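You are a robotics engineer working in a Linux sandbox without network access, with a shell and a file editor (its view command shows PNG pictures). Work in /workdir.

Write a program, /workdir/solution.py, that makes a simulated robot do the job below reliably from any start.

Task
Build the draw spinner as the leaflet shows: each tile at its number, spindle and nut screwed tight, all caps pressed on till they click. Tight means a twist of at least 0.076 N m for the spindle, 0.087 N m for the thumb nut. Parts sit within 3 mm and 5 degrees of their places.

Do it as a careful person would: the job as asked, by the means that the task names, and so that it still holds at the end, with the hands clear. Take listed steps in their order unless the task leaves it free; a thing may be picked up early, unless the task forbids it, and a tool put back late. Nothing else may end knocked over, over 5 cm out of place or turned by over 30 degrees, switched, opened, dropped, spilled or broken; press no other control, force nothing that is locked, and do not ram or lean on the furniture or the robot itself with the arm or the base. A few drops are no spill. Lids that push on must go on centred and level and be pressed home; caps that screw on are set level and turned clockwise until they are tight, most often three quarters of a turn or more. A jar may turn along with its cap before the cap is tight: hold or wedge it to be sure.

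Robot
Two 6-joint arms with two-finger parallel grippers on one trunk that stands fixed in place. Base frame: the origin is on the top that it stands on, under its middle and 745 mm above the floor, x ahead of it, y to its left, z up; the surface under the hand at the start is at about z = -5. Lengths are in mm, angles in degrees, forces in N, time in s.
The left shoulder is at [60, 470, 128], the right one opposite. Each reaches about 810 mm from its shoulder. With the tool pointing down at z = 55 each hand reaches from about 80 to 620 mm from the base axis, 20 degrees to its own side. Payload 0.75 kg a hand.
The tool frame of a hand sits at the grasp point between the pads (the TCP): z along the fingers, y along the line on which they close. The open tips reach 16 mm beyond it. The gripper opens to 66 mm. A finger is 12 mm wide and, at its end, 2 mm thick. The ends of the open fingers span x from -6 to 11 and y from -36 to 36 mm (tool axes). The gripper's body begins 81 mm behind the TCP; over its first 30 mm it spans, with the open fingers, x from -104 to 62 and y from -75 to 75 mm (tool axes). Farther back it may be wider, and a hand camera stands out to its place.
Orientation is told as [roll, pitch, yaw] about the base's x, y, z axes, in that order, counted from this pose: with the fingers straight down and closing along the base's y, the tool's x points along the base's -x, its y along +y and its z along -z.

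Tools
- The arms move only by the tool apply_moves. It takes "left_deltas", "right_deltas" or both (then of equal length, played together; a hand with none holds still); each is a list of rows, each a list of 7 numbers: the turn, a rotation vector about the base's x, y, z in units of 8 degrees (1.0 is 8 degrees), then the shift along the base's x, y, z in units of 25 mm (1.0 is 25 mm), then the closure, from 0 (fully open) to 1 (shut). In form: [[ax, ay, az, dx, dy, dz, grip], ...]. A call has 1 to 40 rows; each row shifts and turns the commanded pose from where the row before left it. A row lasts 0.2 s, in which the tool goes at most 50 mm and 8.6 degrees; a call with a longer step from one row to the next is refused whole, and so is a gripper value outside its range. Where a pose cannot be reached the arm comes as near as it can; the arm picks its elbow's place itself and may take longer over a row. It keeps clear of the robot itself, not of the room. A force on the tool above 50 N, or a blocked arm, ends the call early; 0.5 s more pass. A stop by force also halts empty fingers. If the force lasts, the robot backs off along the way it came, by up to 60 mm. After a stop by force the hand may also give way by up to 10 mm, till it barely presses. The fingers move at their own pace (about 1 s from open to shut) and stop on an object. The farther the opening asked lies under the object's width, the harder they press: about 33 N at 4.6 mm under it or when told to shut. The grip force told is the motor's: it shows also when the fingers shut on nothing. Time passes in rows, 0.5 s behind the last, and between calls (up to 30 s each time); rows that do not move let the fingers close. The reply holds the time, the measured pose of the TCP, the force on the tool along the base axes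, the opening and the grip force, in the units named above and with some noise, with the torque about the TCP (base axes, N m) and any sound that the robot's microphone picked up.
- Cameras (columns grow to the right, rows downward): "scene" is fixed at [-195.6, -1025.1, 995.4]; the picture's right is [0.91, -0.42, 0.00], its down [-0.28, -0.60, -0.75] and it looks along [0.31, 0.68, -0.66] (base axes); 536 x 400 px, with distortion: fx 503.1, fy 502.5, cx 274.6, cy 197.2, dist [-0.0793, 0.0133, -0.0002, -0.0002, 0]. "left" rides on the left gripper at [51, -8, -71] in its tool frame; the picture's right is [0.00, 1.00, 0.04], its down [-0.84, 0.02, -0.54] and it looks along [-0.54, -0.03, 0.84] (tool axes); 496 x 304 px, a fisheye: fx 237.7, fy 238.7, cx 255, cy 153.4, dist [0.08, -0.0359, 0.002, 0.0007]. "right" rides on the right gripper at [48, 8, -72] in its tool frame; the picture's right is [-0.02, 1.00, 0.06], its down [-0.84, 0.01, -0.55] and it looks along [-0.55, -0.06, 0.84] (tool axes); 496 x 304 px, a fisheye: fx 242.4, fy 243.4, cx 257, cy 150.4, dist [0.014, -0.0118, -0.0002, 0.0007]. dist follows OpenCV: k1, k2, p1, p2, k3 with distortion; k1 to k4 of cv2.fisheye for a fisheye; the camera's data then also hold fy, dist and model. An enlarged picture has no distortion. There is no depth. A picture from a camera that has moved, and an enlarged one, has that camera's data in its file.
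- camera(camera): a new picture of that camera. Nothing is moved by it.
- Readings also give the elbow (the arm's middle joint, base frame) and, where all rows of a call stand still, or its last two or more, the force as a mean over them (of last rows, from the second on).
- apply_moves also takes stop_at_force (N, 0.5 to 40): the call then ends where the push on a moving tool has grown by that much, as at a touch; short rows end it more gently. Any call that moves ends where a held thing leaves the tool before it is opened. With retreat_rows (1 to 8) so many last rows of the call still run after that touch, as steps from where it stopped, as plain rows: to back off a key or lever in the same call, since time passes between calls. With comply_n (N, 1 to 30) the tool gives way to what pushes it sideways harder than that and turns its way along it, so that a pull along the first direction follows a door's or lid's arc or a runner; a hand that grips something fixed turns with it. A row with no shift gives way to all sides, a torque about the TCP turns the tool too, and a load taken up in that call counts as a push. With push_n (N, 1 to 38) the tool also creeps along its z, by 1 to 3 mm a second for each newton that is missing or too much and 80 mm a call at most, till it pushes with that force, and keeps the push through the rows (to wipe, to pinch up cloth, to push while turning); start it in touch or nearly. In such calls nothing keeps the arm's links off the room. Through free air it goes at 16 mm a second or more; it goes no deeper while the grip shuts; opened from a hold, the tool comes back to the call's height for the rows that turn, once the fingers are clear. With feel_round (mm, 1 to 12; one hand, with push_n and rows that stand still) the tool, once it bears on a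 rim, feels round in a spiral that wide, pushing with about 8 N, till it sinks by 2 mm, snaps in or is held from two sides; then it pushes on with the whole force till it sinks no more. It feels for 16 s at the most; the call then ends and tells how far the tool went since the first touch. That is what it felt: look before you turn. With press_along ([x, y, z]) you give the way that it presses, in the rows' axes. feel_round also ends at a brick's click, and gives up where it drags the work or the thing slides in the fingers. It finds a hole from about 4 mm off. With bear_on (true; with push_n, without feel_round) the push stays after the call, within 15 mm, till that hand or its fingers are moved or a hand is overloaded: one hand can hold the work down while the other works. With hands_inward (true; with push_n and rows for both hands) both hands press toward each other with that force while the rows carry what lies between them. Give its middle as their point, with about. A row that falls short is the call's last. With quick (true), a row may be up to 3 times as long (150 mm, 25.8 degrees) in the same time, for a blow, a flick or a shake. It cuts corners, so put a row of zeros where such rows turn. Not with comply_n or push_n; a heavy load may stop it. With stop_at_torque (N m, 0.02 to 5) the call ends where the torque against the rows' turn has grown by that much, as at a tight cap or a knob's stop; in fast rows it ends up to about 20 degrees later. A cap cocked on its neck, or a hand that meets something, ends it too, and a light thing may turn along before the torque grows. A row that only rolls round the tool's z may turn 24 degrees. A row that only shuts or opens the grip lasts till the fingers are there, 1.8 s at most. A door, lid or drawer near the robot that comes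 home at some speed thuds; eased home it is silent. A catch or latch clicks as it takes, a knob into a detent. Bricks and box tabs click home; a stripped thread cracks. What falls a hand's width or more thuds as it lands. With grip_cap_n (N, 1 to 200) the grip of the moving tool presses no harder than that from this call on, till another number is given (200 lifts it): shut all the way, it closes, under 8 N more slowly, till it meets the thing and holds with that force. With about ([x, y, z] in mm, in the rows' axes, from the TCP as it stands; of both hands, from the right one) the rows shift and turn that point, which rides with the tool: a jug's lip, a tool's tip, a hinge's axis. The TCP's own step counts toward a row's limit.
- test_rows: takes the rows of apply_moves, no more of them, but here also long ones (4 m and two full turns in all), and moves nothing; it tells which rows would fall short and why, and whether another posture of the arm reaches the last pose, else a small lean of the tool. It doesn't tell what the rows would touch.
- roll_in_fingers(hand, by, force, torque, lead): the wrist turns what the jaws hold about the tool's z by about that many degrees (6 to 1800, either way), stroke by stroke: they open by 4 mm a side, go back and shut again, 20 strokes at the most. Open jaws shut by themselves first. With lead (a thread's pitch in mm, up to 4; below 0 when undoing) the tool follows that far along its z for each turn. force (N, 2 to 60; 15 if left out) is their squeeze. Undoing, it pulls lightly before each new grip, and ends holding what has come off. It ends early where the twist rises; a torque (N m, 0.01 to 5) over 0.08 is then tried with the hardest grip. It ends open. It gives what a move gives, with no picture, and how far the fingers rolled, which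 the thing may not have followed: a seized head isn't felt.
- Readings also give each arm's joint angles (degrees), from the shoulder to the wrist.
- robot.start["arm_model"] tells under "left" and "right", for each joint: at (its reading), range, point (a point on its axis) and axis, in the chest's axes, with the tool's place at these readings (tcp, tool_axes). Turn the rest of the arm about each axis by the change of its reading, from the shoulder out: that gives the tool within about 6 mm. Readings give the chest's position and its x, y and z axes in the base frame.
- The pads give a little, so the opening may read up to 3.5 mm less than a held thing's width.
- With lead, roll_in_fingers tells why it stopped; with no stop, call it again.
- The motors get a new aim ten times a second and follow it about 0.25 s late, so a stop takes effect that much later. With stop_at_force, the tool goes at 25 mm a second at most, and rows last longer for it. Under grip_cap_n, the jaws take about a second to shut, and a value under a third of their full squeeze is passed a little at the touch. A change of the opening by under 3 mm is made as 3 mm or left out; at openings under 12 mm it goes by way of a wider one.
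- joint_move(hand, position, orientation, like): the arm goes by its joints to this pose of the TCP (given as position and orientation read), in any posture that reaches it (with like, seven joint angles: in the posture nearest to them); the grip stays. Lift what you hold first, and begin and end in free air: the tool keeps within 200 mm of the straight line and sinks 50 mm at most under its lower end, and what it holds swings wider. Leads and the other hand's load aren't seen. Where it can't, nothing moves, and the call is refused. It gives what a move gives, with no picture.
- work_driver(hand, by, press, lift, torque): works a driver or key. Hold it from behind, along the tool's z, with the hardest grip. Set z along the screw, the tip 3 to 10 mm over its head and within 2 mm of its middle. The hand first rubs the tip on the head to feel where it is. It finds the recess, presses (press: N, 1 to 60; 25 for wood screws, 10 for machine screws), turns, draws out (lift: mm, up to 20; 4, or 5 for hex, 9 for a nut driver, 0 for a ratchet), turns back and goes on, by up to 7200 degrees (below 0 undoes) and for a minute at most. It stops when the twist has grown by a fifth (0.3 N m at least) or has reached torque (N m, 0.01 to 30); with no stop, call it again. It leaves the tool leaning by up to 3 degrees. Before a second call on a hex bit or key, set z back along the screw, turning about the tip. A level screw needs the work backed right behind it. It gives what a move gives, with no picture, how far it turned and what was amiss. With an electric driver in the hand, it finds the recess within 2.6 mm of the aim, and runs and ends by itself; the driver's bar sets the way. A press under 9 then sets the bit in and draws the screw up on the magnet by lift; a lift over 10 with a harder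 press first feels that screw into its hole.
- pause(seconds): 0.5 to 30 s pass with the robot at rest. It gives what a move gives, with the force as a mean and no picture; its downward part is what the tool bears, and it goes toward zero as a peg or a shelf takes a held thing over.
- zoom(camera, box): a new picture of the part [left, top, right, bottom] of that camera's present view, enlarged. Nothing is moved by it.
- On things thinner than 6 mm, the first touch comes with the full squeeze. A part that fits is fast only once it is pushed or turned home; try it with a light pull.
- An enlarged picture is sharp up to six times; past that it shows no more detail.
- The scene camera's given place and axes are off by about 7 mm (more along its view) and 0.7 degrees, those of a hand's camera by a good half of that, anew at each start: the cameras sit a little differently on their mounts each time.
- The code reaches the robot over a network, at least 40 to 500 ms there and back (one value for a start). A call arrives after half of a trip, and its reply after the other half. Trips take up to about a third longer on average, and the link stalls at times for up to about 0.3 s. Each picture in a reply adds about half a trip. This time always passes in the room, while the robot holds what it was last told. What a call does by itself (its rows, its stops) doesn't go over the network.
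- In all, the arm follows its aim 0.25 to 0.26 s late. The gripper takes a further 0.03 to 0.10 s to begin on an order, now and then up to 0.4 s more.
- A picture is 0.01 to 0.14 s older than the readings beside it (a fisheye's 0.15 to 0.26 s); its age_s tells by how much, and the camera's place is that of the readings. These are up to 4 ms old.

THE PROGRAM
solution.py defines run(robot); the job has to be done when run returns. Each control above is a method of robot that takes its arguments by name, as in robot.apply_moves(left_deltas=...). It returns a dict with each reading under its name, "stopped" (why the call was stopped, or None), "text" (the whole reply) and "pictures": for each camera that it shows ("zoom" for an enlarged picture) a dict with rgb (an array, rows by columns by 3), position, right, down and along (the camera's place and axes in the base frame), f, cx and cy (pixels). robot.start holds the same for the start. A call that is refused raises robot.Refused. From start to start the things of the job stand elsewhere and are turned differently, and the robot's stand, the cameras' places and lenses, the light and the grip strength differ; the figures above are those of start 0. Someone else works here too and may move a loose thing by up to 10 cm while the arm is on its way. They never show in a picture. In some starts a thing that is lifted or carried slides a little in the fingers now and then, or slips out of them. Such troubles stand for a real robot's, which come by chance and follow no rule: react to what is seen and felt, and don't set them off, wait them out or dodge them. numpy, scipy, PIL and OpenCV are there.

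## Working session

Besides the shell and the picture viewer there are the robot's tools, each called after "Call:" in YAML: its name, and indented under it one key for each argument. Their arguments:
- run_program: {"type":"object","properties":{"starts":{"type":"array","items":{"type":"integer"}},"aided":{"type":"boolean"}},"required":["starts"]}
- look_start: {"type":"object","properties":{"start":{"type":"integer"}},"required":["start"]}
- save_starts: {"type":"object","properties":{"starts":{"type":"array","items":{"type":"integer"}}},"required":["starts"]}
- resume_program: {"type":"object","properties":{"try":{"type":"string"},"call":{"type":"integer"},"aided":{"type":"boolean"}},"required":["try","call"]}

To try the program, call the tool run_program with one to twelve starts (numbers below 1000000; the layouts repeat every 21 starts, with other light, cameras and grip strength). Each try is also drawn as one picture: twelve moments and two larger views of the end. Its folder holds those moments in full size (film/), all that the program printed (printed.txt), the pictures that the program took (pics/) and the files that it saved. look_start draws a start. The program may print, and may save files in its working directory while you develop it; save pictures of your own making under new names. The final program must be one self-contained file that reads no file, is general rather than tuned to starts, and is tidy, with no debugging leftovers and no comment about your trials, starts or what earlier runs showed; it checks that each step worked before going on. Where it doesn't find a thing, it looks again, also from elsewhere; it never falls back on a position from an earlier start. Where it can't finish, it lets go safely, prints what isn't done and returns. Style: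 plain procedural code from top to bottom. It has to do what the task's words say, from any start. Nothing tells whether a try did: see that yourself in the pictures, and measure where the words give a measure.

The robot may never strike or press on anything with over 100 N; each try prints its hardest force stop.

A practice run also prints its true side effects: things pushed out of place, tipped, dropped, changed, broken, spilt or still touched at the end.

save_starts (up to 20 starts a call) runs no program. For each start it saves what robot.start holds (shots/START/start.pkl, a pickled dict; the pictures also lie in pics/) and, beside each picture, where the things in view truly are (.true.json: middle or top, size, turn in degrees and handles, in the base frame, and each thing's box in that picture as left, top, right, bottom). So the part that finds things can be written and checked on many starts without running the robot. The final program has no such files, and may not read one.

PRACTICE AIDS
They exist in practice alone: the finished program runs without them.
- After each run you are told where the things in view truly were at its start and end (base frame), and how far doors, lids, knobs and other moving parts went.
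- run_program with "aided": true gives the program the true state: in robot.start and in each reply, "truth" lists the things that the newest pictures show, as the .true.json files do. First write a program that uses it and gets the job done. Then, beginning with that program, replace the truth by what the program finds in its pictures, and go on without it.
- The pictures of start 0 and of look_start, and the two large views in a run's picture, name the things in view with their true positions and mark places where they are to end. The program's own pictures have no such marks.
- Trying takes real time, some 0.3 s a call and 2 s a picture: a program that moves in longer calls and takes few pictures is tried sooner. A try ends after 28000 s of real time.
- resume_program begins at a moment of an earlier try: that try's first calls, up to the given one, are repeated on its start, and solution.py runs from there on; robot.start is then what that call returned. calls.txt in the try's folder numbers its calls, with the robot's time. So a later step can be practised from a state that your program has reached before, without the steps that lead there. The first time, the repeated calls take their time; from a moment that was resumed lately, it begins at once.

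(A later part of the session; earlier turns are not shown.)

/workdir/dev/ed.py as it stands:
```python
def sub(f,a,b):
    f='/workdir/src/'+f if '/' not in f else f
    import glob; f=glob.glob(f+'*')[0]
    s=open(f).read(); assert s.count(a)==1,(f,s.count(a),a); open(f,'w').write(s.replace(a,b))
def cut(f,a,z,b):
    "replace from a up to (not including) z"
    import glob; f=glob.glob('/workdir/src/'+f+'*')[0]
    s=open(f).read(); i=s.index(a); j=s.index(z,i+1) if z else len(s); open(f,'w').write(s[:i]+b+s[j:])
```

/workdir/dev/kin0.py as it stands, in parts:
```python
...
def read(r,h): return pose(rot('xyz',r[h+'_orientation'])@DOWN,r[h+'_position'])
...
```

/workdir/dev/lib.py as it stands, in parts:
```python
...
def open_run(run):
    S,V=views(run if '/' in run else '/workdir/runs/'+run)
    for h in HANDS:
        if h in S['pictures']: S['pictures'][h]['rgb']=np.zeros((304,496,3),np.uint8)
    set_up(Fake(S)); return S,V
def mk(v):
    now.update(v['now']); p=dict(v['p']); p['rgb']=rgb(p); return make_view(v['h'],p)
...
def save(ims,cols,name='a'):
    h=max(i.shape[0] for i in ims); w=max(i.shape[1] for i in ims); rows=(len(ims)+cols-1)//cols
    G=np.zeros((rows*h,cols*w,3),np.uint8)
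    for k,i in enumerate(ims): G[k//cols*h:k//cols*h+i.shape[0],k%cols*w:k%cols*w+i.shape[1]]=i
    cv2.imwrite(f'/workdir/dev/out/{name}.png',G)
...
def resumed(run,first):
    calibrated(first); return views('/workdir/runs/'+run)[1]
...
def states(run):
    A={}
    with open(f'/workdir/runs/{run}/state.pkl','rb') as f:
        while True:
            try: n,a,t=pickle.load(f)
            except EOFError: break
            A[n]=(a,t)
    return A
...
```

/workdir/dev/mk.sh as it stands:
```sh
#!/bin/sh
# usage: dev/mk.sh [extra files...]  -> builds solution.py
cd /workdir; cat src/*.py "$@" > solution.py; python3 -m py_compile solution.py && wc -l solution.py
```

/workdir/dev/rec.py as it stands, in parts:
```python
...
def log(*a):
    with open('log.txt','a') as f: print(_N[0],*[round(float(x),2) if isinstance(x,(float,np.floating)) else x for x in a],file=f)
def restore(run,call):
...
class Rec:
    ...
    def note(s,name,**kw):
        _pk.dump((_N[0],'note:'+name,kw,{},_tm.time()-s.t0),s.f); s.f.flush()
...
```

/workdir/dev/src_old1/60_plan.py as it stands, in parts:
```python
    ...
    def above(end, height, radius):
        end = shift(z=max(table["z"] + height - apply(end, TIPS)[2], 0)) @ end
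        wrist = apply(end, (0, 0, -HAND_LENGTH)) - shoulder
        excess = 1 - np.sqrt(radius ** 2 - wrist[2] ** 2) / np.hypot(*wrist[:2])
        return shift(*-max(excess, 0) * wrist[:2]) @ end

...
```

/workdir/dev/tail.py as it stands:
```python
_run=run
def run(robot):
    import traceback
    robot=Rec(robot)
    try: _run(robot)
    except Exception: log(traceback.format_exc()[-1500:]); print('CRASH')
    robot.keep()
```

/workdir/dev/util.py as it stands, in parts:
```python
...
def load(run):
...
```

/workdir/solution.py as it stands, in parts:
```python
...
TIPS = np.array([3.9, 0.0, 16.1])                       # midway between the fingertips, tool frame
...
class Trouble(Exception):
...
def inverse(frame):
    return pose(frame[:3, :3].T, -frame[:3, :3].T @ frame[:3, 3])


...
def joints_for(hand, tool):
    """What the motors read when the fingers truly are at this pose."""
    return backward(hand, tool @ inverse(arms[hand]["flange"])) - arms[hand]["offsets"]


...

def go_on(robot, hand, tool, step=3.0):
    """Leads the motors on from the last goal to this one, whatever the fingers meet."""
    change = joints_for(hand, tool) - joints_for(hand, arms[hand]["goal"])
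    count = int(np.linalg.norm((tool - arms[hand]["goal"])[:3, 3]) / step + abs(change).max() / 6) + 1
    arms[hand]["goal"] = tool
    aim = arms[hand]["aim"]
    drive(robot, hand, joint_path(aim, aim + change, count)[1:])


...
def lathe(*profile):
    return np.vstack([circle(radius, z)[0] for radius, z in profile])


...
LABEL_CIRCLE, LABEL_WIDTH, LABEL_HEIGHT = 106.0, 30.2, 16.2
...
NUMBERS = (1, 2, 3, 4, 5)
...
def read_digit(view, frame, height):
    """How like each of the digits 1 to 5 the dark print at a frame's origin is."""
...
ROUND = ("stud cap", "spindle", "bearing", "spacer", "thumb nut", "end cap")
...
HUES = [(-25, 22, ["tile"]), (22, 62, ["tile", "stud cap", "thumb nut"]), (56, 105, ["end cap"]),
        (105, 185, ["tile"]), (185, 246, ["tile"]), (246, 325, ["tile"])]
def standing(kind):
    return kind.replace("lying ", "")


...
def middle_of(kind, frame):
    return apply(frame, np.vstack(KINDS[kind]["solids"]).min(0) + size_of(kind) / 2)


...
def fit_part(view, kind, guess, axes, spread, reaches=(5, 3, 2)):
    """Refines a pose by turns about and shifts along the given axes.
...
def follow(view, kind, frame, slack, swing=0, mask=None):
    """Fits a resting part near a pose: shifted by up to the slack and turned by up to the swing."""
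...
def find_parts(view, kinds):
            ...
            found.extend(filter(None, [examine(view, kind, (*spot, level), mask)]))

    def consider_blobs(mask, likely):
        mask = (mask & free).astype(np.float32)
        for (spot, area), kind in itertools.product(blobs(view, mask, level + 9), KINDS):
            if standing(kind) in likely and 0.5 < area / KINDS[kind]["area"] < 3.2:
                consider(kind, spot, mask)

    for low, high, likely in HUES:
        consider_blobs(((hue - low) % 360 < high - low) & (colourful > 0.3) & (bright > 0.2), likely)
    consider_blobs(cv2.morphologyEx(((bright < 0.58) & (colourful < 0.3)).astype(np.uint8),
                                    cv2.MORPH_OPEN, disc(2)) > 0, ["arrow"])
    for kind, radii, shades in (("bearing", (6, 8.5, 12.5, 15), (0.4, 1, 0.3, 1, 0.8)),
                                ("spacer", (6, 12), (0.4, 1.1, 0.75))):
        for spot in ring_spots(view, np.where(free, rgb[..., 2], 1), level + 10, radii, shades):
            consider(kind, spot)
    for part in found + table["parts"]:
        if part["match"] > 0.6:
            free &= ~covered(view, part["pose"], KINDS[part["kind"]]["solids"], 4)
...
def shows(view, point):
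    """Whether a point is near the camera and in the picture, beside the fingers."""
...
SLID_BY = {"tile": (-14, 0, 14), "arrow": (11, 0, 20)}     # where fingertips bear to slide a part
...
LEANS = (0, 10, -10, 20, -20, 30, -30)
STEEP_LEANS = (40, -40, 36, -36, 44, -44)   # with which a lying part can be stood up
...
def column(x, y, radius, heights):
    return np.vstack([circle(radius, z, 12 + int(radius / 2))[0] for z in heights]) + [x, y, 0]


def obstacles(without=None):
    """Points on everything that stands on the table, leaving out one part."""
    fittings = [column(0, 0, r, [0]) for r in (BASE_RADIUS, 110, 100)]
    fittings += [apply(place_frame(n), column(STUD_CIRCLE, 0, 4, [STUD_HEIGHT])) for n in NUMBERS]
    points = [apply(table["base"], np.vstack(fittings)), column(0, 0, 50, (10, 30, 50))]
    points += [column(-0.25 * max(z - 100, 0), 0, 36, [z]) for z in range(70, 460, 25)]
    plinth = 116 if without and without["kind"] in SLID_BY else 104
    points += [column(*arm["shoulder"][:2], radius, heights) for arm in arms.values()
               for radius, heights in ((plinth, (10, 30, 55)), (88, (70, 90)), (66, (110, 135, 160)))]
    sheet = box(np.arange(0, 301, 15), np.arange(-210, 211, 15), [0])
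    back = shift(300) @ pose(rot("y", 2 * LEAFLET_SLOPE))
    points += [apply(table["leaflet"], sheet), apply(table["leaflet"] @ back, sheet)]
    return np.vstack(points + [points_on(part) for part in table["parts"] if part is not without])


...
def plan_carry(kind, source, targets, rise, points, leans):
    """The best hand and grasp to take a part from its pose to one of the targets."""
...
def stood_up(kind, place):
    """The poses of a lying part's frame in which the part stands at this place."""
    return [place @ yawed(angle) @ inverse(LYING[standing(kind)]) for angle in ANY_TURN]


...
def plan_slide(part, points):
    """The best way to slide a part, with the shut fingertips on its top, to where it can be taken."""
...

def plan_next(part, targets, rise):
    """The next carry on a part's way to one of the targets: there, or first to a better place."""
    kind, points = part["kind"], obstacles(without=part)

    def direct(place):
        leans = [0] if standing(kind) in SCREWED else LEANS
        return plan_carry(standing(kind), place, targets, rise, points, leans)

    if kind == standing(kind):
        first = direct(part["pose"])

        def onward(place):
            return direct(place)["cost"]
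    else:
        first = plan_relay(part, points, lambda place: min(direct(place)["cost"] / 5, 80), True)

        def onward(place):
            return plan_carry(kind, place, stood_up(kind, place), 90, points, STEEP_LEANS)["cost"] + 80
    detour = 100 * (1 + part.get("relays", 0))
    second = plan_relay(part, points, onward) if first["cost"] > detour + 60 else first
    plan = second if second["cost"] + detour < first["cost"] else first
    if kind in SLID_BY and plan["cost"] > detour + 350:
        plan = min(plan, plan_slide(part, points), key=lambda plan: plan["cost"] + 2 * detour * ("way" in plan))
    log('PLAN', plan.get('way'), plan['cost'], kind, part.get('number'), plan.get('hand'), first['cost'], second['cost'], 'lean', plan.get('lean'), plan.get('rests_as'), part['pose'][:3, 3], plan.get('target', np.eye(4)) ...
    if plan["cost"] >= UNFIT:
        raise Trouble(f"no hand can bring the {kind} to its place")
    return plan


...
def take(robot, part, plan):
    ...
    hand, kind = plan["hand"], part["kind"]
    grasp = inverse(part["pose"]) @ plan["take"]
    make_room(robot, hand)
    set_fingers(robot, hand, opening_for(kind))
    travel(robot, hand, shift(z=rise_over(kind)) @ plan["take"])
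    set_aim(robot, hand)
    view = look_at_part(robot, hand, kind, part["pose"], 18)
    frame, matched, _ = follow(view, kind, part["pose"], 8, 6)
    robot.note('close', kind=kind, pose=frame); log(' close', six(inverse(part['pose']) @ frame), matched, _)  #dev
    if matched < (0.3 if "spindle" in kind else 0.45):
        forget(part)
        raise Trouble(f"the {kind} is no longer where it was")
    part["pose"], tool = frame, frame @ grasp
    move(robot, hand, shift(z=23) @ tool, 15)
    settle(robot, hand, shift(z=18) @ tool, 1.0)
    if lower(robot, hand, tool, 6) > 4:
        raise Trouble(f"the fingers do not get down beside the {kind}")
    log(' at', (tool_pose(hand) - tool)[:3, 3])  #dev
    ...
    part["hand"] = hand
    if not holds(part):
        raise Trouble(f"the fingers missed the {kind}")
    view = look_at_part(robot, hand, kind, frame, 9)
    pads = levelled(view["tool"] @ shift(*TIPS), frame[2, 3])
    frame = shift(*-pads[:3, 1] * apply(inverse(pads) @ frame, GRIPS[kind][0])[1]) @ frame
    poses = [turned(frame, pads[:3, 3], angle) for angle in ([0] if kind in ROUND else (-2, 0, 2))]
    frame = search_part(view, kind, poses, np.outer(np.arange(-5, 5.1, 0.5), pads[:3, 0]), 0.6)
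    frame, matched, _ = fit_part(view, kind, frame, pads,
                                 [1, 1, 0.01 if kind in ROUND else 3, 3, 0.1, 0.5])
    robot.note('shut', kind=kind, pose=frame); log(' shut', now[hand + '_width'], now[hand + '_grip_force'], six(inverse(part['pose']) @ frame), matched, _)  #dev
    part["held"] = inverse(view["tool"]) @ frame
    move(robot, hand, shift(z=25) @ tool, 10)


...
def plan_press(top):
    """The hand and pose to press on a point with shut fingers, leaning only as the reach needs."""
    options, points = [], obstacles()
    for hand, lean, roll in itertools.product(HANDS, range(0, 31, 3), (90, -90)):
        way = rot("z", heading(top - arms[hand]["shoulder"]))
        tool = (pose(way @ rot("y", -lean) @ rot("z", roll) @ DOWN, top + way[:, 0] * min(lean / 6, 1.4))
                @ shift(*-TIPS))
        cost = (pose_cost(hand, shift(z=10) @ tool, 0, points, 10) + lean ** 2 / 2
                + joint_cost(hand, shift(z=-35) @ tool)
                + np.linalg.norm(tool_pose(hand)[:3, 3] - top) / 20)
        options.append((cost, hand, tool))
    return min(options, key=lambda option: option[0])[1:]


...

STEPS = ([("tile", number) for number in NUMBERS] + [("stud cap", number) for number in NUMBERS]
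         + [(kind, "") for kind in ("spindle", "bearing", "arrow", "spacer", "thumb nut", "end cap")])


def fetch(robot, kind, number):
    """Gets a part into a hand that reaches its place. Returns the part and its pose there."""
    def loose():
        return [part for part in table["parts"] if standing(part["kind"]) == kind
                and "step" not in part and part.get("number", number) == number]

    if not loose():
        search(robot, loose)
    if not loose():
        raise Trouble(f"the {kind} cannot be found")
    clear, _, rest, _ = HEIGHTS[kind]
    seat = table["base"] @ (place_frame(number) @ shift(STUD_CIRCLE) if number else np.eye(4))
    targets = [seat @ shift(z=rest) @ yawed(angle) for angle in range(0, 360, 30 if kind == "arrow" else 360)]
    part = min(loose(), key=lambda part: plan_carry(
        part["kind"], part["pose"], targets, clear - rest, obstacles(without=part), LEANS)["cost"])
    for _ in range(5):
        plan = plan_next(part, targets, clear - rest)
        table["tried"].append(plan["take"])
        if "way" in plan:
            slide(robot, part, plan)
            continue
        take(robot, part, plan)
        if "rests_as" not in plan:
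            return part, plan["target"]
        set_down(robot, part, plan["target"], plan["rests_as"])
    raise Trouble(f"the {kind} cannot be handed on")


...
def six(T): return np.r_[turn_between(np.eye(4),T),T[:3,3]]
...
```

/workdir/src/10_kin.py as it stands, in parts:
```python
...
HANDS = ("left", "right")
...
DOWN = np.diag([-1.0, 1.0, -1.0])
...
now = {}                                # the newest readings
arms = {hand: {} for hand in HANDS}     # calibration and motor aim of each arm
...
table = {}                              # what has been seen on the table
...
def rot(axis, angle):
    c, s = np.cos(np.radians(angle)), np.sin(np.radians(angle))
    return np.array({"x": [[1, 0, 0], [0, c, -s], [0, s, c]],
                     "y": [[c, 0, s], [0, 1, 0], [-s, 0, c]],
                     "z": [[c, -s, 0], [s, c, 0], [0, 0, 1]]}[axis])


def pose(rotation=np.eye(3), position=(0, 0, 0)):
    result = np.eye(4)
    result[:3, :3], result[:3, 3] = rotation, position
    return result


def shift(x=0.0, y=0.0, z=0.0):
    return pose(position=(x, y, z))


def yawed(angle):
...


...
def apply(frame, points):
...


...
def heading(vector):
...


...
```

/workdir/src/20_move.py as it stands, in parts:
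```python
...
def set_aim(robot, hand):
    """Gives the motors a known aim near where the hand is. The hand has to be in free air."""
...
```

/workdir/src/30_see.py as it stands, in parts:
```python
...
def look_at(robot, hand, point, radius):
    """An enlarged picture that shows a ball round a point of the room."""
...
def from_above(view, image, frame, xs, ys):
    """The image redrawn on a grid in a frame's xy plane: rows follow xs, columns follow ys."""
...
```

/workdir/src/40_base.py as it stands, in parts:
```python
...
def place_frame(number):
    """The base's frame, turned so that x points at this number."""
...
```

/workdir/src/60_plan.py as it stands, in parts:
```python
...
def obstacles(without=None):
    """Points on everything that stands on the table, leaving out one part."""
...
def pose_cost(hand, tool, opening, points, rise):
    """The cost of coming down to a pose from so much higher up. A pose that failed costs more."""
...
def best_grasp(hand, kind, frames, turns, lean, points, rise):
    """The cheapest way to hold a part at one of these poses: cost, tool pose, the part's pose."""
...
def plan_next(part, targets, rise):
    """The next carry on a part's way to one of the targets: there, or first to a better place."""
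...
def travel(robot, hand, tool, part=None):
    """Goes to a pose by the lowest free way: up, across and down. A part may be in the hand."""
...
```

```bash
cd /workdir; cat dev/ex13.py | head -30; grep -n "PLAN" runs/040_start65/log.txt | head -2; python3 -c "
import json
d=json.load(open('shots/1/pics/000_scene.true.json'))
for t in d['things']: print(t)
print(d.keys())
" | cut -c1-260
```

```text
def run(robot):
    now.update(robot.start); restore('036_start62',297); table['tried']=[]
    for h in HANDS: set_aim(robot,h)
    for k,part in enumerate([p for p in table['parts'] if p['kind'].endswith('cap')]):
        if k==2 and part['kind']=='stud cap': continue
        kind=part['kind']
        plan=plan_carry(kind,part['pose'],[part['pose']@yawed(a)@shift(-7)@LYING[kind] for a in ANY_TURN[k%2*8:k%2*8+16]],40,obstacles(part),STEEP_LEANS)
        log('lay',kind,plan['cost'])
        if plan['cost']>=UNFIT: continue
        take(robot,part,plan); hand=part['hand']; t=plan['target']@inverse(part['held'])
        travel(robot,hand,shift(z=25)@t,part); move(robot,hand,shift(z=12)@t,15); lower(robot,hand,t,2.5); let_go(robot,part,40); forget(part)
    for hand,tool in itertools.islice(lookouts(table['lost']),4):
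        travel(robot,hand,tool); set_fingers(robot,hand,66); look_around(robot,hand); robot.note('search')
    T=[t for t in now['truth'] if 'cap' in t['name']]; park(robot,'right'); T=[t for t in robot.camera(camera='scene')['truth']+robot.camera(camera='right')['truth']+T if 'cap' in t['name']]
    T=list({tuple(t['centre']):t for t in T}.values()); log(T)
    for t in T:
        kind='lying '+('end cap' if 'end' in t['name'] else 'stud cap'); f=resting_at(kind,(t['centre'][0]+4,t['centre'][1],table['z']),0)
        for lean in (0,40):
            c,tool,_=best_grasp('right',standing(kind),[f@shift(7)],ANY_TURN,lean,obstacles(),40)
            if c<UNFIT:
                set_fingers(robot,'right',opening_for(kind)); travel(robot,'right',shift(z=40)@tool); look_at_part(robot,'right',kind,f,18); robot.note('close',kind=kind,pose=f)
    park(robot,'right'); log('END')
19:90 PLAN None 95.9 tile 1 left 95.9 95.9 lean -10 None [132.  281.1  -5.5] [203.7  72.8  19.3]
56:132 PLAN None 148.97 tile 2 left 148.97 148.97 lean -20 None [444.9 303.3  -7.3] [297.4  83.1  19.3]
{'name': 'yellow team tile', 'centre': [342.0, 265.0, -2.0], 'size': [106.0, 56.0, 14.0], 'yaw': 100.0, 'tilt': 0, 'foot_top_z': [-9.0, 5.0], 'box': [158, 160, 200, 182]}
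{'name': 'green team tile', 'centre': [245.0, 246.0, -2.0], 'size': [106.0, 56.0, 14.0], 'yaw': -180.0, 'tilt': 0, 'foot_top_z': [-9.0, 5.0], 'box': [163, 187, 189, 227]}
{'name': 'red team tile', 'centre': [495.0, -266.0, -2.0], 'size': [106.0, 56.0, 14.0], 'yaw': 66.0, 'tilt': 0, 'foot_top_z': [-9.0, 5.0], 'box': [384, 141, 413, 167]}
{'name': 'blue team tile', 'centre': [416.0, 294.0, -2.0], 'size': [106.0, 56.0, 14.0], 'yaw': -65.0, 'tilt': 0, 'foot_top_z': [-9.0, 5.0], 'box': [158, 135, 195, 153]}
{'name': 'purple team tile', 'centre': [249.0, 417.0, -2.0], 'size': [106.0, 56.0, 14.0], 'yaw': 43.0, 'tilt': 0, 'foot_top_z': [-9.0, 5.0], 'box': [96, 172, 126, 208]}
{'name': 'ball bearing', 'centre': [302.0, -277.0, -4.0], 'size': [30.0, 29.0, 10.0], 'yaw': 18.0, 'tilt': 0, 'foot_top_z': [-9.0, 1.0], 'box': [380, 222, 393, 235]}
{'name': 'spinner arrow', 'centre': [416.0, 474.0, 1.0], 'size': [158.0, 36.0, 20.0], 'yaw': 135.0, 'tilt': 0, 'foot_top_z': [-9.0, 11.0]}
{'name': 'white spacer', 'centre': [208.0, -197.0, -4.0], 'size': [24.0, 23.0, 10.0], 'yaw': -20.0, 'tilt': 0, 'foot_top_z': [-9.0, 1.0], 'box': [343, 253, 354, 264]}
{'name': 'brass stud cap', 'centre': [147.0, 57.0, -2.0], 'size': [16.0, 16.0, 14.0], 'yaw': 8.0, 'tilt': 0, 'foot_top_z': [-9.0, 5.0], 'box': [237, 258, 244, 265]}
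{'name': 'brass stud cap', 'centre': [296.0, -335.0, -2.0], 'size': [16.0, 16.0, 14.0], 'yaw': 117.0, 'tilt': 0, 'foot_top_z': [-9.0, 5.0], 'box': [405, 231, 413, 239]}
{'name': 'brass stud cap', 'centre': [262.0, -129.0, -2.0], 'size': [16.0, 16.0, 14.0], 'yaw': -142.0, 'tilt': 0, 'foot_top_z': [-9.0, 5.0], 'box': [321, 227, 329, 235]}
{'name': 'brass stud cap', 'centre': [283.0, -234.0, -2.0], 'size': [16.0, 16.0, 14.0], 'yaw': -63.0, 'tilt': 0, 'foot_top_z': [-9.0, 5.0], 'box': [364, 228, 372, 236]}
{'name': 'brass stud cap', 'centre': [392.0, -215.0, -2.0], 'size': [16.0, 16.0, 14.0], 'yaw': 69.0, 'tilt': 0, 'foot_top_z': [-9.0, 5.0]}
{'name': 'spindle', 'centre': [394.0, -100.0, 1.0], 'size': [26.0, 26.0, 88.0], 'yaw': -11.0, 'tilt': 98, 'foot_top_z': [-18.0, 20.0], 'box': [313, 170, 328, 196]}
{'name': 'thumb nut', 'centre': [70.0, -198.0, -3.0], 'size': [30.0, 29.0, 12.0], 'yaw': 179.0, 'tilt': 0, 'foot_top_z': [-9.0, 3.0], 'box': [333, 309, 346, 322]}
{'name': 'green end cap', 'centre': [105.0, -329.0, 0.0], 'size': [20.0, 20.0, 17.0], 'yaw': -24.0, 'tilt': 0, 'foot_top_z': [-9.0, 8.0], 'box': [391, 308, 402, 317]}
dict_keys(['time_s', 'things'])
```

```bash
cd /workdir; cat > dev/ex14.py <<'E'
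def run(robot):
    now.update(robot.start); restore('040_start65',90); table['tried']=[]
    hand='right'; set_aim(robot,hand)
    for pt,r in (((46,-129,0),55),((50,26,0),70),((131,52,0),55)):
        p=apply(table['leaflet'],pt)
        tool=pose(rot('z',heading(p-arms[hand]['shoulder'])*0.5)@rot('y',-50)@DOWN,p)@shift(-50,0,-110)
        log(pose_cost(hand,tool,66,obstacles(),0))
        travel(robot,hand,tool); look_at(robot,hand,p,r); robot.note('leaf')
E
dev/mk.sh dev/rec.py dev/ex14.py dev/tail.py
```

```text
1856 solution.py
```

Call:
resume_program:
  try: "040_start65"
  call: 90
  aided: true

```text
start 65: the program ran to its end; ended at 137 s after 7 calls; force stops 0; side effects: none; picture: runs/041_start65/film.png
truly, at the start (base frame, mm): yellow team tile middle [137.0, 267.0, 2.0], turned -150.0 degrees; green team tile middle [437.0, 288.0, 2.0], turned 158.0 degrees; red team tile middle [-14.0, 256.0, 2.0], turned 34.0 degrees; blue team tile middle [264.0, 383.0, 2.0], turned -82.0 degrees; purple team tile middle [324.0, 221.0, 2.0], turned -98.0 degrees; ball bearing middle [145.0, -231.0, 0.0], turned 97.0 degrees; spinner arrow middle [283.0, -492.0, 5.0], turned -32.0 degrees; white spacer middle [419.0, -87.0, 0.0], turned 63.0 degrees; brass stud cap middle [233.0, -398.0, 2.0], turned 152.0 degrees; brass stud cap middle [184.0, -185.0, 2.0], turned -69.0 degrees; brass stud cap middle [400.0, 156.0, 2.0], turned -92.0 degrees; brass stud cap middle [324.0, -306.0, 2.0], turned -112.0 degrees; brass stud cap middle [173.0, -291.0, 2.0], turned 76.0 degrees; spindle middle [362.0, -251.0, 5.0], turned -145.0 degrees; thumb nut middle [109.0, -106.0, 1.0], turned 165.0 degrees; green end cap middle [254.0, -293.0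, 4.0], turned 93.0 degrees
truly, at the end (base frame, mm): yellow team tile middle [137.0, 267.0, 2.0], turned -150.0 degrees; green team tile middle [437.0, 288.0, 2.0], turned 158.0 degrees; red team tile middle [-14.0, 256.0, 2.0], turned 34.0 degrees; blue team tile middle [264.0, 383.0, 2.0], turned -82.0 degrees; purple team tile middle [324.0, 221.0, 2.0], turned -98.0 degrees; ball bearing middle [145.0, -231.0, 0.0], turned 97.0 degrees; spinner arrow middle [283.0, -492.0, 5.0], turned -32.0 degrees; white spacer middle [419.0, -87.0, 0.0], turned 63.0 degrees; brass stud cap middle [233.0, -398.0, 2.0], turned 152.0 degrees; brass stud cap middle [184.0, -185.0, 2.0], turned -69.0 degrees; brass stud cap middle [400.0, 156.0, 2.0], turned -92.0 degrees; brass stud cap middle [324.0, -306.0, 2.0], turned -112.0 degrees; brass stud cap middle [173.0, -291.0, 2.0], turned 76.0 degrees; spindle middle [362.0, -251.0, 5.0], turned -145.0 degrees; thumb nut middle [109.0, -106.0, 1.0], turned 165.0 degrees; green end cap middle [254.0, -293.0, 4.0], turned 93.0 degrees
```

```bash
cd /workdir/dev; cat ../runs/041_start65/log.txt; cat > lf2.py <<'E'
exec(open("lib.py").read())
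V=resumed('041_start65','040_start65'); ims=[]
for v,(pt,r) in zip([v for v in V if v['tag']=='leaf'],(((46,-129,0),55),((50,26,0),70),((131,52,0),55))):
    w=mk(v); g=np.linspace(r,-r,640)
    f=from_above(w,w['rgb'],table['leaflet'],pt[0]+g,pt[1]+g); ims.append((np.nan_to_num(f)[:,:,::-1]*255).astype(np.uint8))
cv2.imwrite('out/above.png',ims[0]); save(ims[:2],2)
E
python3 lf2.py
```

```text
91 1.09
93 0.87
95 8.65
```

View /workdir/dev/out/a.png

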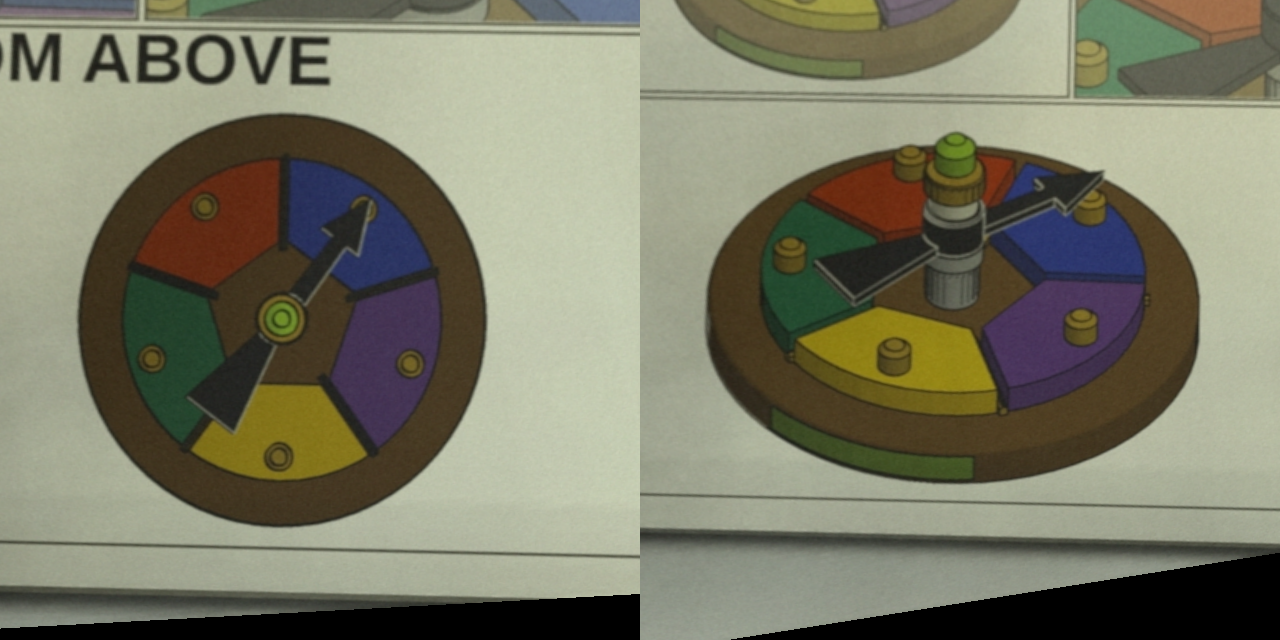

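```bash
cd /workdir/dev; cat p2.py; cat > p3.py <<'E'
exec(open("lib.py").read())
import sys,copy
for run in sorted(glob.glob('/workdir/runs/036_start*')+glob.glob('/workdir/runs/040_start*')):
    run=os.path.basename(run); open_run(run); A=states(run)
    ns=[n for n in sorted(A) if any(p.get('step')==('bearing','') and 'hand' not in p for p in A[n][1].get('parts',[]))]
    if not ns: continue
    a,t=A[ns[0]]
    for h in HANDS: arms[h].update(a[h])
    table.update(t); table['tried']=[]
    part=[p for p in table['parts'] if p['kind']=='arrow']
    if not part: continue
    part=part[0]; seat=table['base']@shift(z=34); pts=obstacles(part)
    put=[round(best_grasp(h,'arrow',[seat@place_frame(4)],[tn],0,pts,62)[0]) for h in HANDS for tn in (0,180)]
    o=plan_next(part,[seat@yawed(x) for x in range(0,360,30)],62); p=plan_next(part,[seat@place_frame(4)],62)
    print(run,put,'any',round(o['cost']),o['hand'],o.get('lean'),o.get('rests_as'),'| four',round(p['cost']),p['hand'],p.get('lean'),p.get('rests_as'))
E
python3 p3.py
```

```text
# replan every PLAN of runs with the present code
exec(open("lib.py").read())
import sys,re
np.set_printoptions(precision=0,suppress=True,linewidth=200); last={}
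def log(*a): last['a']=a
for run in runs_of(sys.argv[1:]):
    calibrated(run); A=states(run); n0=min(n for n in A if A[n][1].get('parts')); table.update(A[n0][1]); table['tried']=[]; out=[]
    for kind,number in STEPS:
        ps=[p for p in table['parts'] if standing(p['kind'])==kind and 'step' not in p and p.get('number',number)==number]
        if not ps: out.append(f'{kind} missing'); continue
        clear,_,rest,_=HEIGHTS[kind]
        seat = table["base"] @ (place_frame(number) @ shift(STUD_CIRCLE) if number else np.eye(4))
        c=[plan_carry(p['kind'],p['pose'],[p['pose']],0,obstacles(p),LEANS)['cost']/2 for p in ps]; part=ps[int(np.argmin(c))]
        if min(c)>130: out.append(f"{kind}{number} {part['pose'][:2,3]} {min(c):.0f}"+(f" slide {plan_slide(part,obstacles(part))['cost']:.0f}" if kind in SLID_BY else ''))
        part.update(step=1,kind=kind,pose=seat@shift(z=rest))
    print(run,'; '.join(out))
036_start53 [20000, 20000, 27, 26] any 64 left -20 None | four 38 left 10 arrow
036_start56 [70, 54, 169, 161] any 100 left 20 None | four 110 left 20 None
036_start57 [55, 48, 247, 204] any 37 right -10 None | four 156 right 10 None
036_start58 [10074, 10066, 43, 36] any 21 right -10 None | four 36 right 0 None
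036_start59 [27, 30, 20000, 20000] any 100 right -20 None | four 30 right 0 arrow
036_start60 [20000, 20000, 26, 27] any 13 right 0 None | four 28 right 0 None
036_start61 [20000, 20000, 25, 28] any 153 left 30 None | four 29 left 0 arrow
036_start62 [20000, 10168, 22, 22] any 56 left -20 None | four 61 left -20 None
036_start64 [27, 32, 20000, 20000] any 13 left 0 None | four 30 left 0 None
040_start55 [42, 38, 26, 26] any 44 left 10 None | four 117 left 0 None
040_start63 [20000, 20000, 24, 24] any 145 left -20 None | four 24 left 0 arrow
040_start65 [22, 57, 26, 25] any 39 right 10 None | four 47 right 10 None
040_start66 [45, 20000, 10058, 10070] any 82 right -20 None | four 104 right 20 arrow
040_start67 [29, 31, 10115, 10095] any 117 left -20 None | four 178 left -10 None
040_start68 [64, 20000, 158, 201] any 28 right -10 None | four 71 right -10 None
040_start69 [31, 31, 26, 26] any 19 left 0 None | four 31 left -10 None
040_start70 [160, 20000, 82, 100] any 26 right -10 None | four 51 right 10 None
040_start71 [20000, 20000, 28, 28] any 26 right 0 None | four 40 right 0 None
040_start72 [20000, 20000, 26, 27] any 116 left -30 None | four 159 left 30 None
040_start73 [33, 56, 26, 25] any 16 right 0 None | four 27 right 0 None
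040_start74 [20000, 20000, 27, 26] any 65 left -20 None | four 37 left 10 arrow
```

```bash
cd /workdir/dev && python3 - <<'E'
from ed import *
sub('90','''    targets = [seat @ shift(z=rest) @ yawed(angle) for angle in range(0, 360, 30 if kind == "arrow" else 360)]
    part = min(loose(), key=lambda part: plan_carry(
        part["kind"], part["pose"], targets, clear - rest, obstacles(without=part), LEANS)["cost"])
    for _ in range(5):
        plan = plan_next(part, targets, clear - rest)''','''    target = seat @ shift(z=rest) @ place_frame(ARROW_POINTS_AT if kind == "arrow" else 1)
    part = min(loose(), key=lambda part: plan_carry(
        part["kind"], part["pose"], [target], clear - rest, obstacles(without=part), LEANS)["cost"])
    for _ in range(5):
        plan = plan_next(part, target, clear - rest)''')
sub('90','''STEPS = ([("tile", number) for number in NUMBERS] + [("stud cap", number) for number in NUMBERS]
         + [(kind, "") for kind in ("spindle", "bearing", "arrow", "spacer", "thumb nut", "end cap")])
''','''STACK = ("spindle", "bearing", "arrow", "spacer", "thumb nut", "end cap")
STEPS = [*itertools.product(("tile", "stud cap"), NUMBERS), *((kind, "") for kind in STACK)]
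ARROW_POINTS_AT = 4
''')
sub('60','''def plan_next(part, targets, rise):
    """The next carry on a part's way to one of the targets: there, or first to a better place."""''','''def plan_next(part, target, rise):
    """The next carry on a part's way to its target: there, or first to a better place."""''')
sub('60','return plan_carry(standing(kind), place, targets, rise, points, leans)','return plan_carry(standing(kind), place, [target], rise, points, leans)')
E
cat > /workdir/dev/final.sh <<'E'
#!/bin/sh
# builds the final program: no dev lines
cd /workdir; cat src/*.py | grep -v '#dev$' | python3 -c "
import sys,re
s=sys.stdin.read()
s=re.sub(r'\n+(# -{20,})',r'\n\n\n\1',s); s=re.sub(r'\n{4,}','\n\n\n',s)
open('solution.py','w').write(s.rstrip()+'\n')"
python3 -m py_compile solution.py && wc solution.py; awk 'length>100{print FILENAME": "FNR": "$0}' solution.py
E
chmod +x /workdir/dev/final.sh; /workdir/dev/final.sh; python3 -m pyflakes /workdir/solution.py; python3 -m flake8 --version; python3 -m pylint --version
```

```text
 1768 10269 81336 solution.py
solution.py: 277:     count = int(np.linalg.norm((tool - arms[hand]["goal"])[:3, 3]) / step + abs(change).max() / 6) + 1
solution.py: 626:     likeness = [read_digit(view, base @ place_frame(n) @ shift(LABEL_CIRCLE), 12.2) for n in NUMBERS]
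solution.py: 737:     "stud cap": dict(area=200, rings=[(8.05, 10)], solids=[lathe((8.05, 0), (8.05, 10), (4, 13.8))]),
solution.py: 887:     likeness[cv2.matchTemplate(flat, pattern, cv2.TM_CCOEFF) < 0.2 * pattern.var() * pattern.size] = 0
solution.py: 898:     """Fits a part that rests near a spot. Returns what is known of it, or None if it isn't there."""
solution.py: 936:         consider_blobs(((hue - low) % 360 < high - low) & (colourful > 0.3) & (bright > 0.2), likely)
solution.py: 984:     """Adds the missing parts that match at least so well. Each is checked in all views of its place."""
solution.py: 991:             fits = [follow(view, kind, frame, 5) for view in views if shows(view, middle_of(kind, frame))]
solution.py: 1039:                for radius, heights in ((plinth, (10, 30, 55)), (88, (70, 90)), (66, (110, 135, 160)))]
solution.py: 1161:     """The best way to slide a part, with the shut fingertips on its top, to where it can be taken."""
solution.py: 1165:              for way, lean, yaw in itertools.product(range(0, 360, 45), (10, 28), range(0, 360, 90))]
solution.py: 1197:             return plan_carry(kind, place, stood_up(kind, place), 90, points, STEEP_LEANS)["cost"] + 80
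solution.py: 1202:         plan = min(plan, plan_slide(part, points), key=lambda plan: plan["cost"] + 2 * detour * ("way" in plan))
solution.py: 1549:         tool = (pose(way @ rot("y", -lean) @ rot("z", roll) @ DOWN, top + way[:, 0] * min(lean / 6, 1.4))
python3.13: No module named pyflakes
python3.13: No module named flake8
python3.13: No module named pylint
```

```bash
cd /workdir/dev && python3 - <<'E'
from ed import *
sub('20','''    change = joints_for(hand, tool) - joints_for(hand, arms[hand]["goal"])
    count = int(np.linalg.norm((tool - arms[hand]["goal"])[:3, 3]) / step + abs(change).max() / 6) + 1
    arms[hand]["goal"] = tool
    aim = arms[hand]["aim"]
''','''    goal, aim = arms[hand]["goal"], arms[hand]["aim"]
    change = joints_for(hand, tool) - joints_for(hand, goal)
    count = int(np.linalg.norm((tool - goal)[:3, 3]) / 3 + abs(change).max() / 6) + 1
    arms[hand]["goal"] = tool
''')
sub('20','def go_on(robot, hand, tool, step=3.0):','def go_on(robot, hand, tool):')
sub('40','''    likeness = [read_digit(view, base @ place_frame(n) @ shift(LABEL_CIRCLE), 12.2) for n in NUMBERS]
''','''    likeness = [read_digit(view, base @ place_frame(n) @ shift(LABEL_CIRCLE), 12.2)
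                for n in NUMBERS]
''')
sub('50','''    "stud cap": dict(area=200, rings=[(8.05, 10)], solids=[lathe((8.05, 0), (8.05, 10), (4, 13.8))]),
''','''    "stud cap": dict(area=200, rings=[(8.05, 10)],
                     solids=[lathe((8.05, 0), (8.05, 10), (4, 13.8))]),
''')
sub('50','''    likeness[cv2.matchTemplate(flat, pattern, cv2.TM_CCOEFF) < 0.2 * pattern.var() * pattern.size] = 0
''','''    contrast = cv2.matchTemplate(flat, pattern, cv2.TM_CCOEFF) / (pattern.var() * pattern.size)
    likeness[contrast < 0.2] = 0
''')
sub('50','''Fits a part that rests near a spot. Returns what is known of it, or None if it isn't there.''','''Fits a part that may rest near a spot. Returns what is known of it, or None.''')
sub('50','''    for low, high, likely in HUES:
        consider_blobs(((hue - low) % 360 < high - low) & (colourful > 0.3) & (bright > 0.2), likely)
''','''    vivid = (colourful > 0.3) & (bright > 0.2)
    for low, high, likely in HUES:
        consider_blobs(vivid & ((hue - low) % 360 < high - low), likely)
''')
sub('50','''Adds the missing parts that match at least so well. Each is checked in all views of its place.''','''Adds the missing parts that match at least so well in the views of their places.''')
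sub('50','''            fits = [follow(view, kind, frame, 5) for view in views if shows(view, middle_of(kind, frame))]
''','''            fits = [follow(view, kind, frame, 5) for view in views
                    if shows(view, middle_of(kind, frame))]
''')
sub('60','''    plinth = 116 if without and without["kind"] in SLID_BY else 104
    points += [column(*arm["shoulder"][:2], radius, heights) for arm in arms.values()
               for radius, heights in ((plinth, (10, 30, 55)), (88, (70, 90)), (66, (110, 135, 160)))]
''','''    plinth = 116 if without and without["kind"] in SLID_BY else 104
    for radius, heights in ((plinth, (10, 30, 55)), (88, (70, 90)), (66, (110, 135, 160))):
        points += [column(*arm["shoulder"][:2], radius, heights) for arm in arms.values()]
''')
sub('60','''The best way to slide a part, with the shut fingertips on its top, to where it can be taken.''','''The best way to slide a part under the shut fingertips to where it can be taken.''')
sub('60','''             for way, lean, yaw in itertools.product(range(0, 360, 45), (10, 28), range(0, 360, 90))]
''','''             for way in range(0, 360, 45) for lean in (10, 28) for yaw in range(0, 360, 90)]
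''')
sub('60','''            return plan_carry(kind, place, stood_up(kind, place), 90, points, STEEP_LEANS)["cost"] + 80
''','''            upright = stood_up(kind, place)
            return plan_carry(kind, place, upright, 90, points, STEEP_LEANS)["cost"] + 80
''')
sub('60','''        plan = min(plan, plan_slide(part, points), key=lambda plan: plan["cost"] + 2 * detour * ("way" in plan))
''','''        third = plan_slide(part, points)
        plan = third if third["cost"] + 2 * detour < plan["cost"] else plan
''')
sub('80','''        tool = (pose(way @ rot("y", -lean) @ rot("z", roll) @ DOWN, top + way[:, 0] * min(lean / 6, 1.4))
                @ shift(*-TIPS))
''','''        spot = top + way[:, 0] * min(lean / 6, 1.4)
        tool = pose(way @ rot("y", -lean) @ rot("z", roll) @ DOWN, spot) @ shift(*-TIPS)
''')
sub('70','''    frame, matched, _ = fit_part(view, kind, frame, pads,
                                 [1, 1, 0.01 if kind in ROUND else 3, 3, 0.1, 0.5])
''','''    frame = fit_part(view, kind, frame, pads, [1, 1, 0.01 if kind in ROUND else 3, 3, 0.1, 0.5])[0]
''')
sub('70',"six(inverse(part['pose']) @ frame), matched, _)  #dev\n    part[\"held\"]","six(inverse(part['pose']) @ frame))  #dev\n    part[\"held\"]")
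E
cat > unused.py <<'E'
import ast,collections
s=open('/workdir/solution.py').read(); t=ast.parse(s)
loads=collections.Counter(n.id for n in ast.walk(t) if isinstance(n,ast.Name) and isinstance(n.ctx,ast.Load))
for n in t.body:
    names=[n.name] if isinstance(n,(ast.FunctionDef,ast.ClassDef)) else [x.id for x in ast.walk(n) if isinstance(x,ast.Name) and isinstance(x.ctx,ast.Store)] if isinstance(n,ast.Assign) else [(a.asname or a.name) for a in n.names] if isinstance(n,(ast.Import,ast.ImportFrom)) else []
    for x in names:
        if not loads[x]: print('unused global',x)
    if isinstance(n,ast.FunctionDef):
        L={x.id for x in ast.walk(n) if isinstance(x,ast.Name) and isinstance(x.ctx,ast.Load)}
        S={x.id for x in ast.walk(n) if isinstance(x,ast.Name) and isinstance(x.ctx,ast.Store)}|{x.arg for x in ast.walk(n) if isinstance(x,ast.arg)}
        if S-L-{'_'}: print(n.name,S-L-{'_'})
E
./final.sh; python3 unused.py; grep -n "log(\|note(\|truth\|open(" ../solution.py
```

```text
 1774 10276 81360 solution.py
unused global run
717:    shades = [masked(view, np.log(view["rgb"][..., 2] + 0.03)) for view in views]
```

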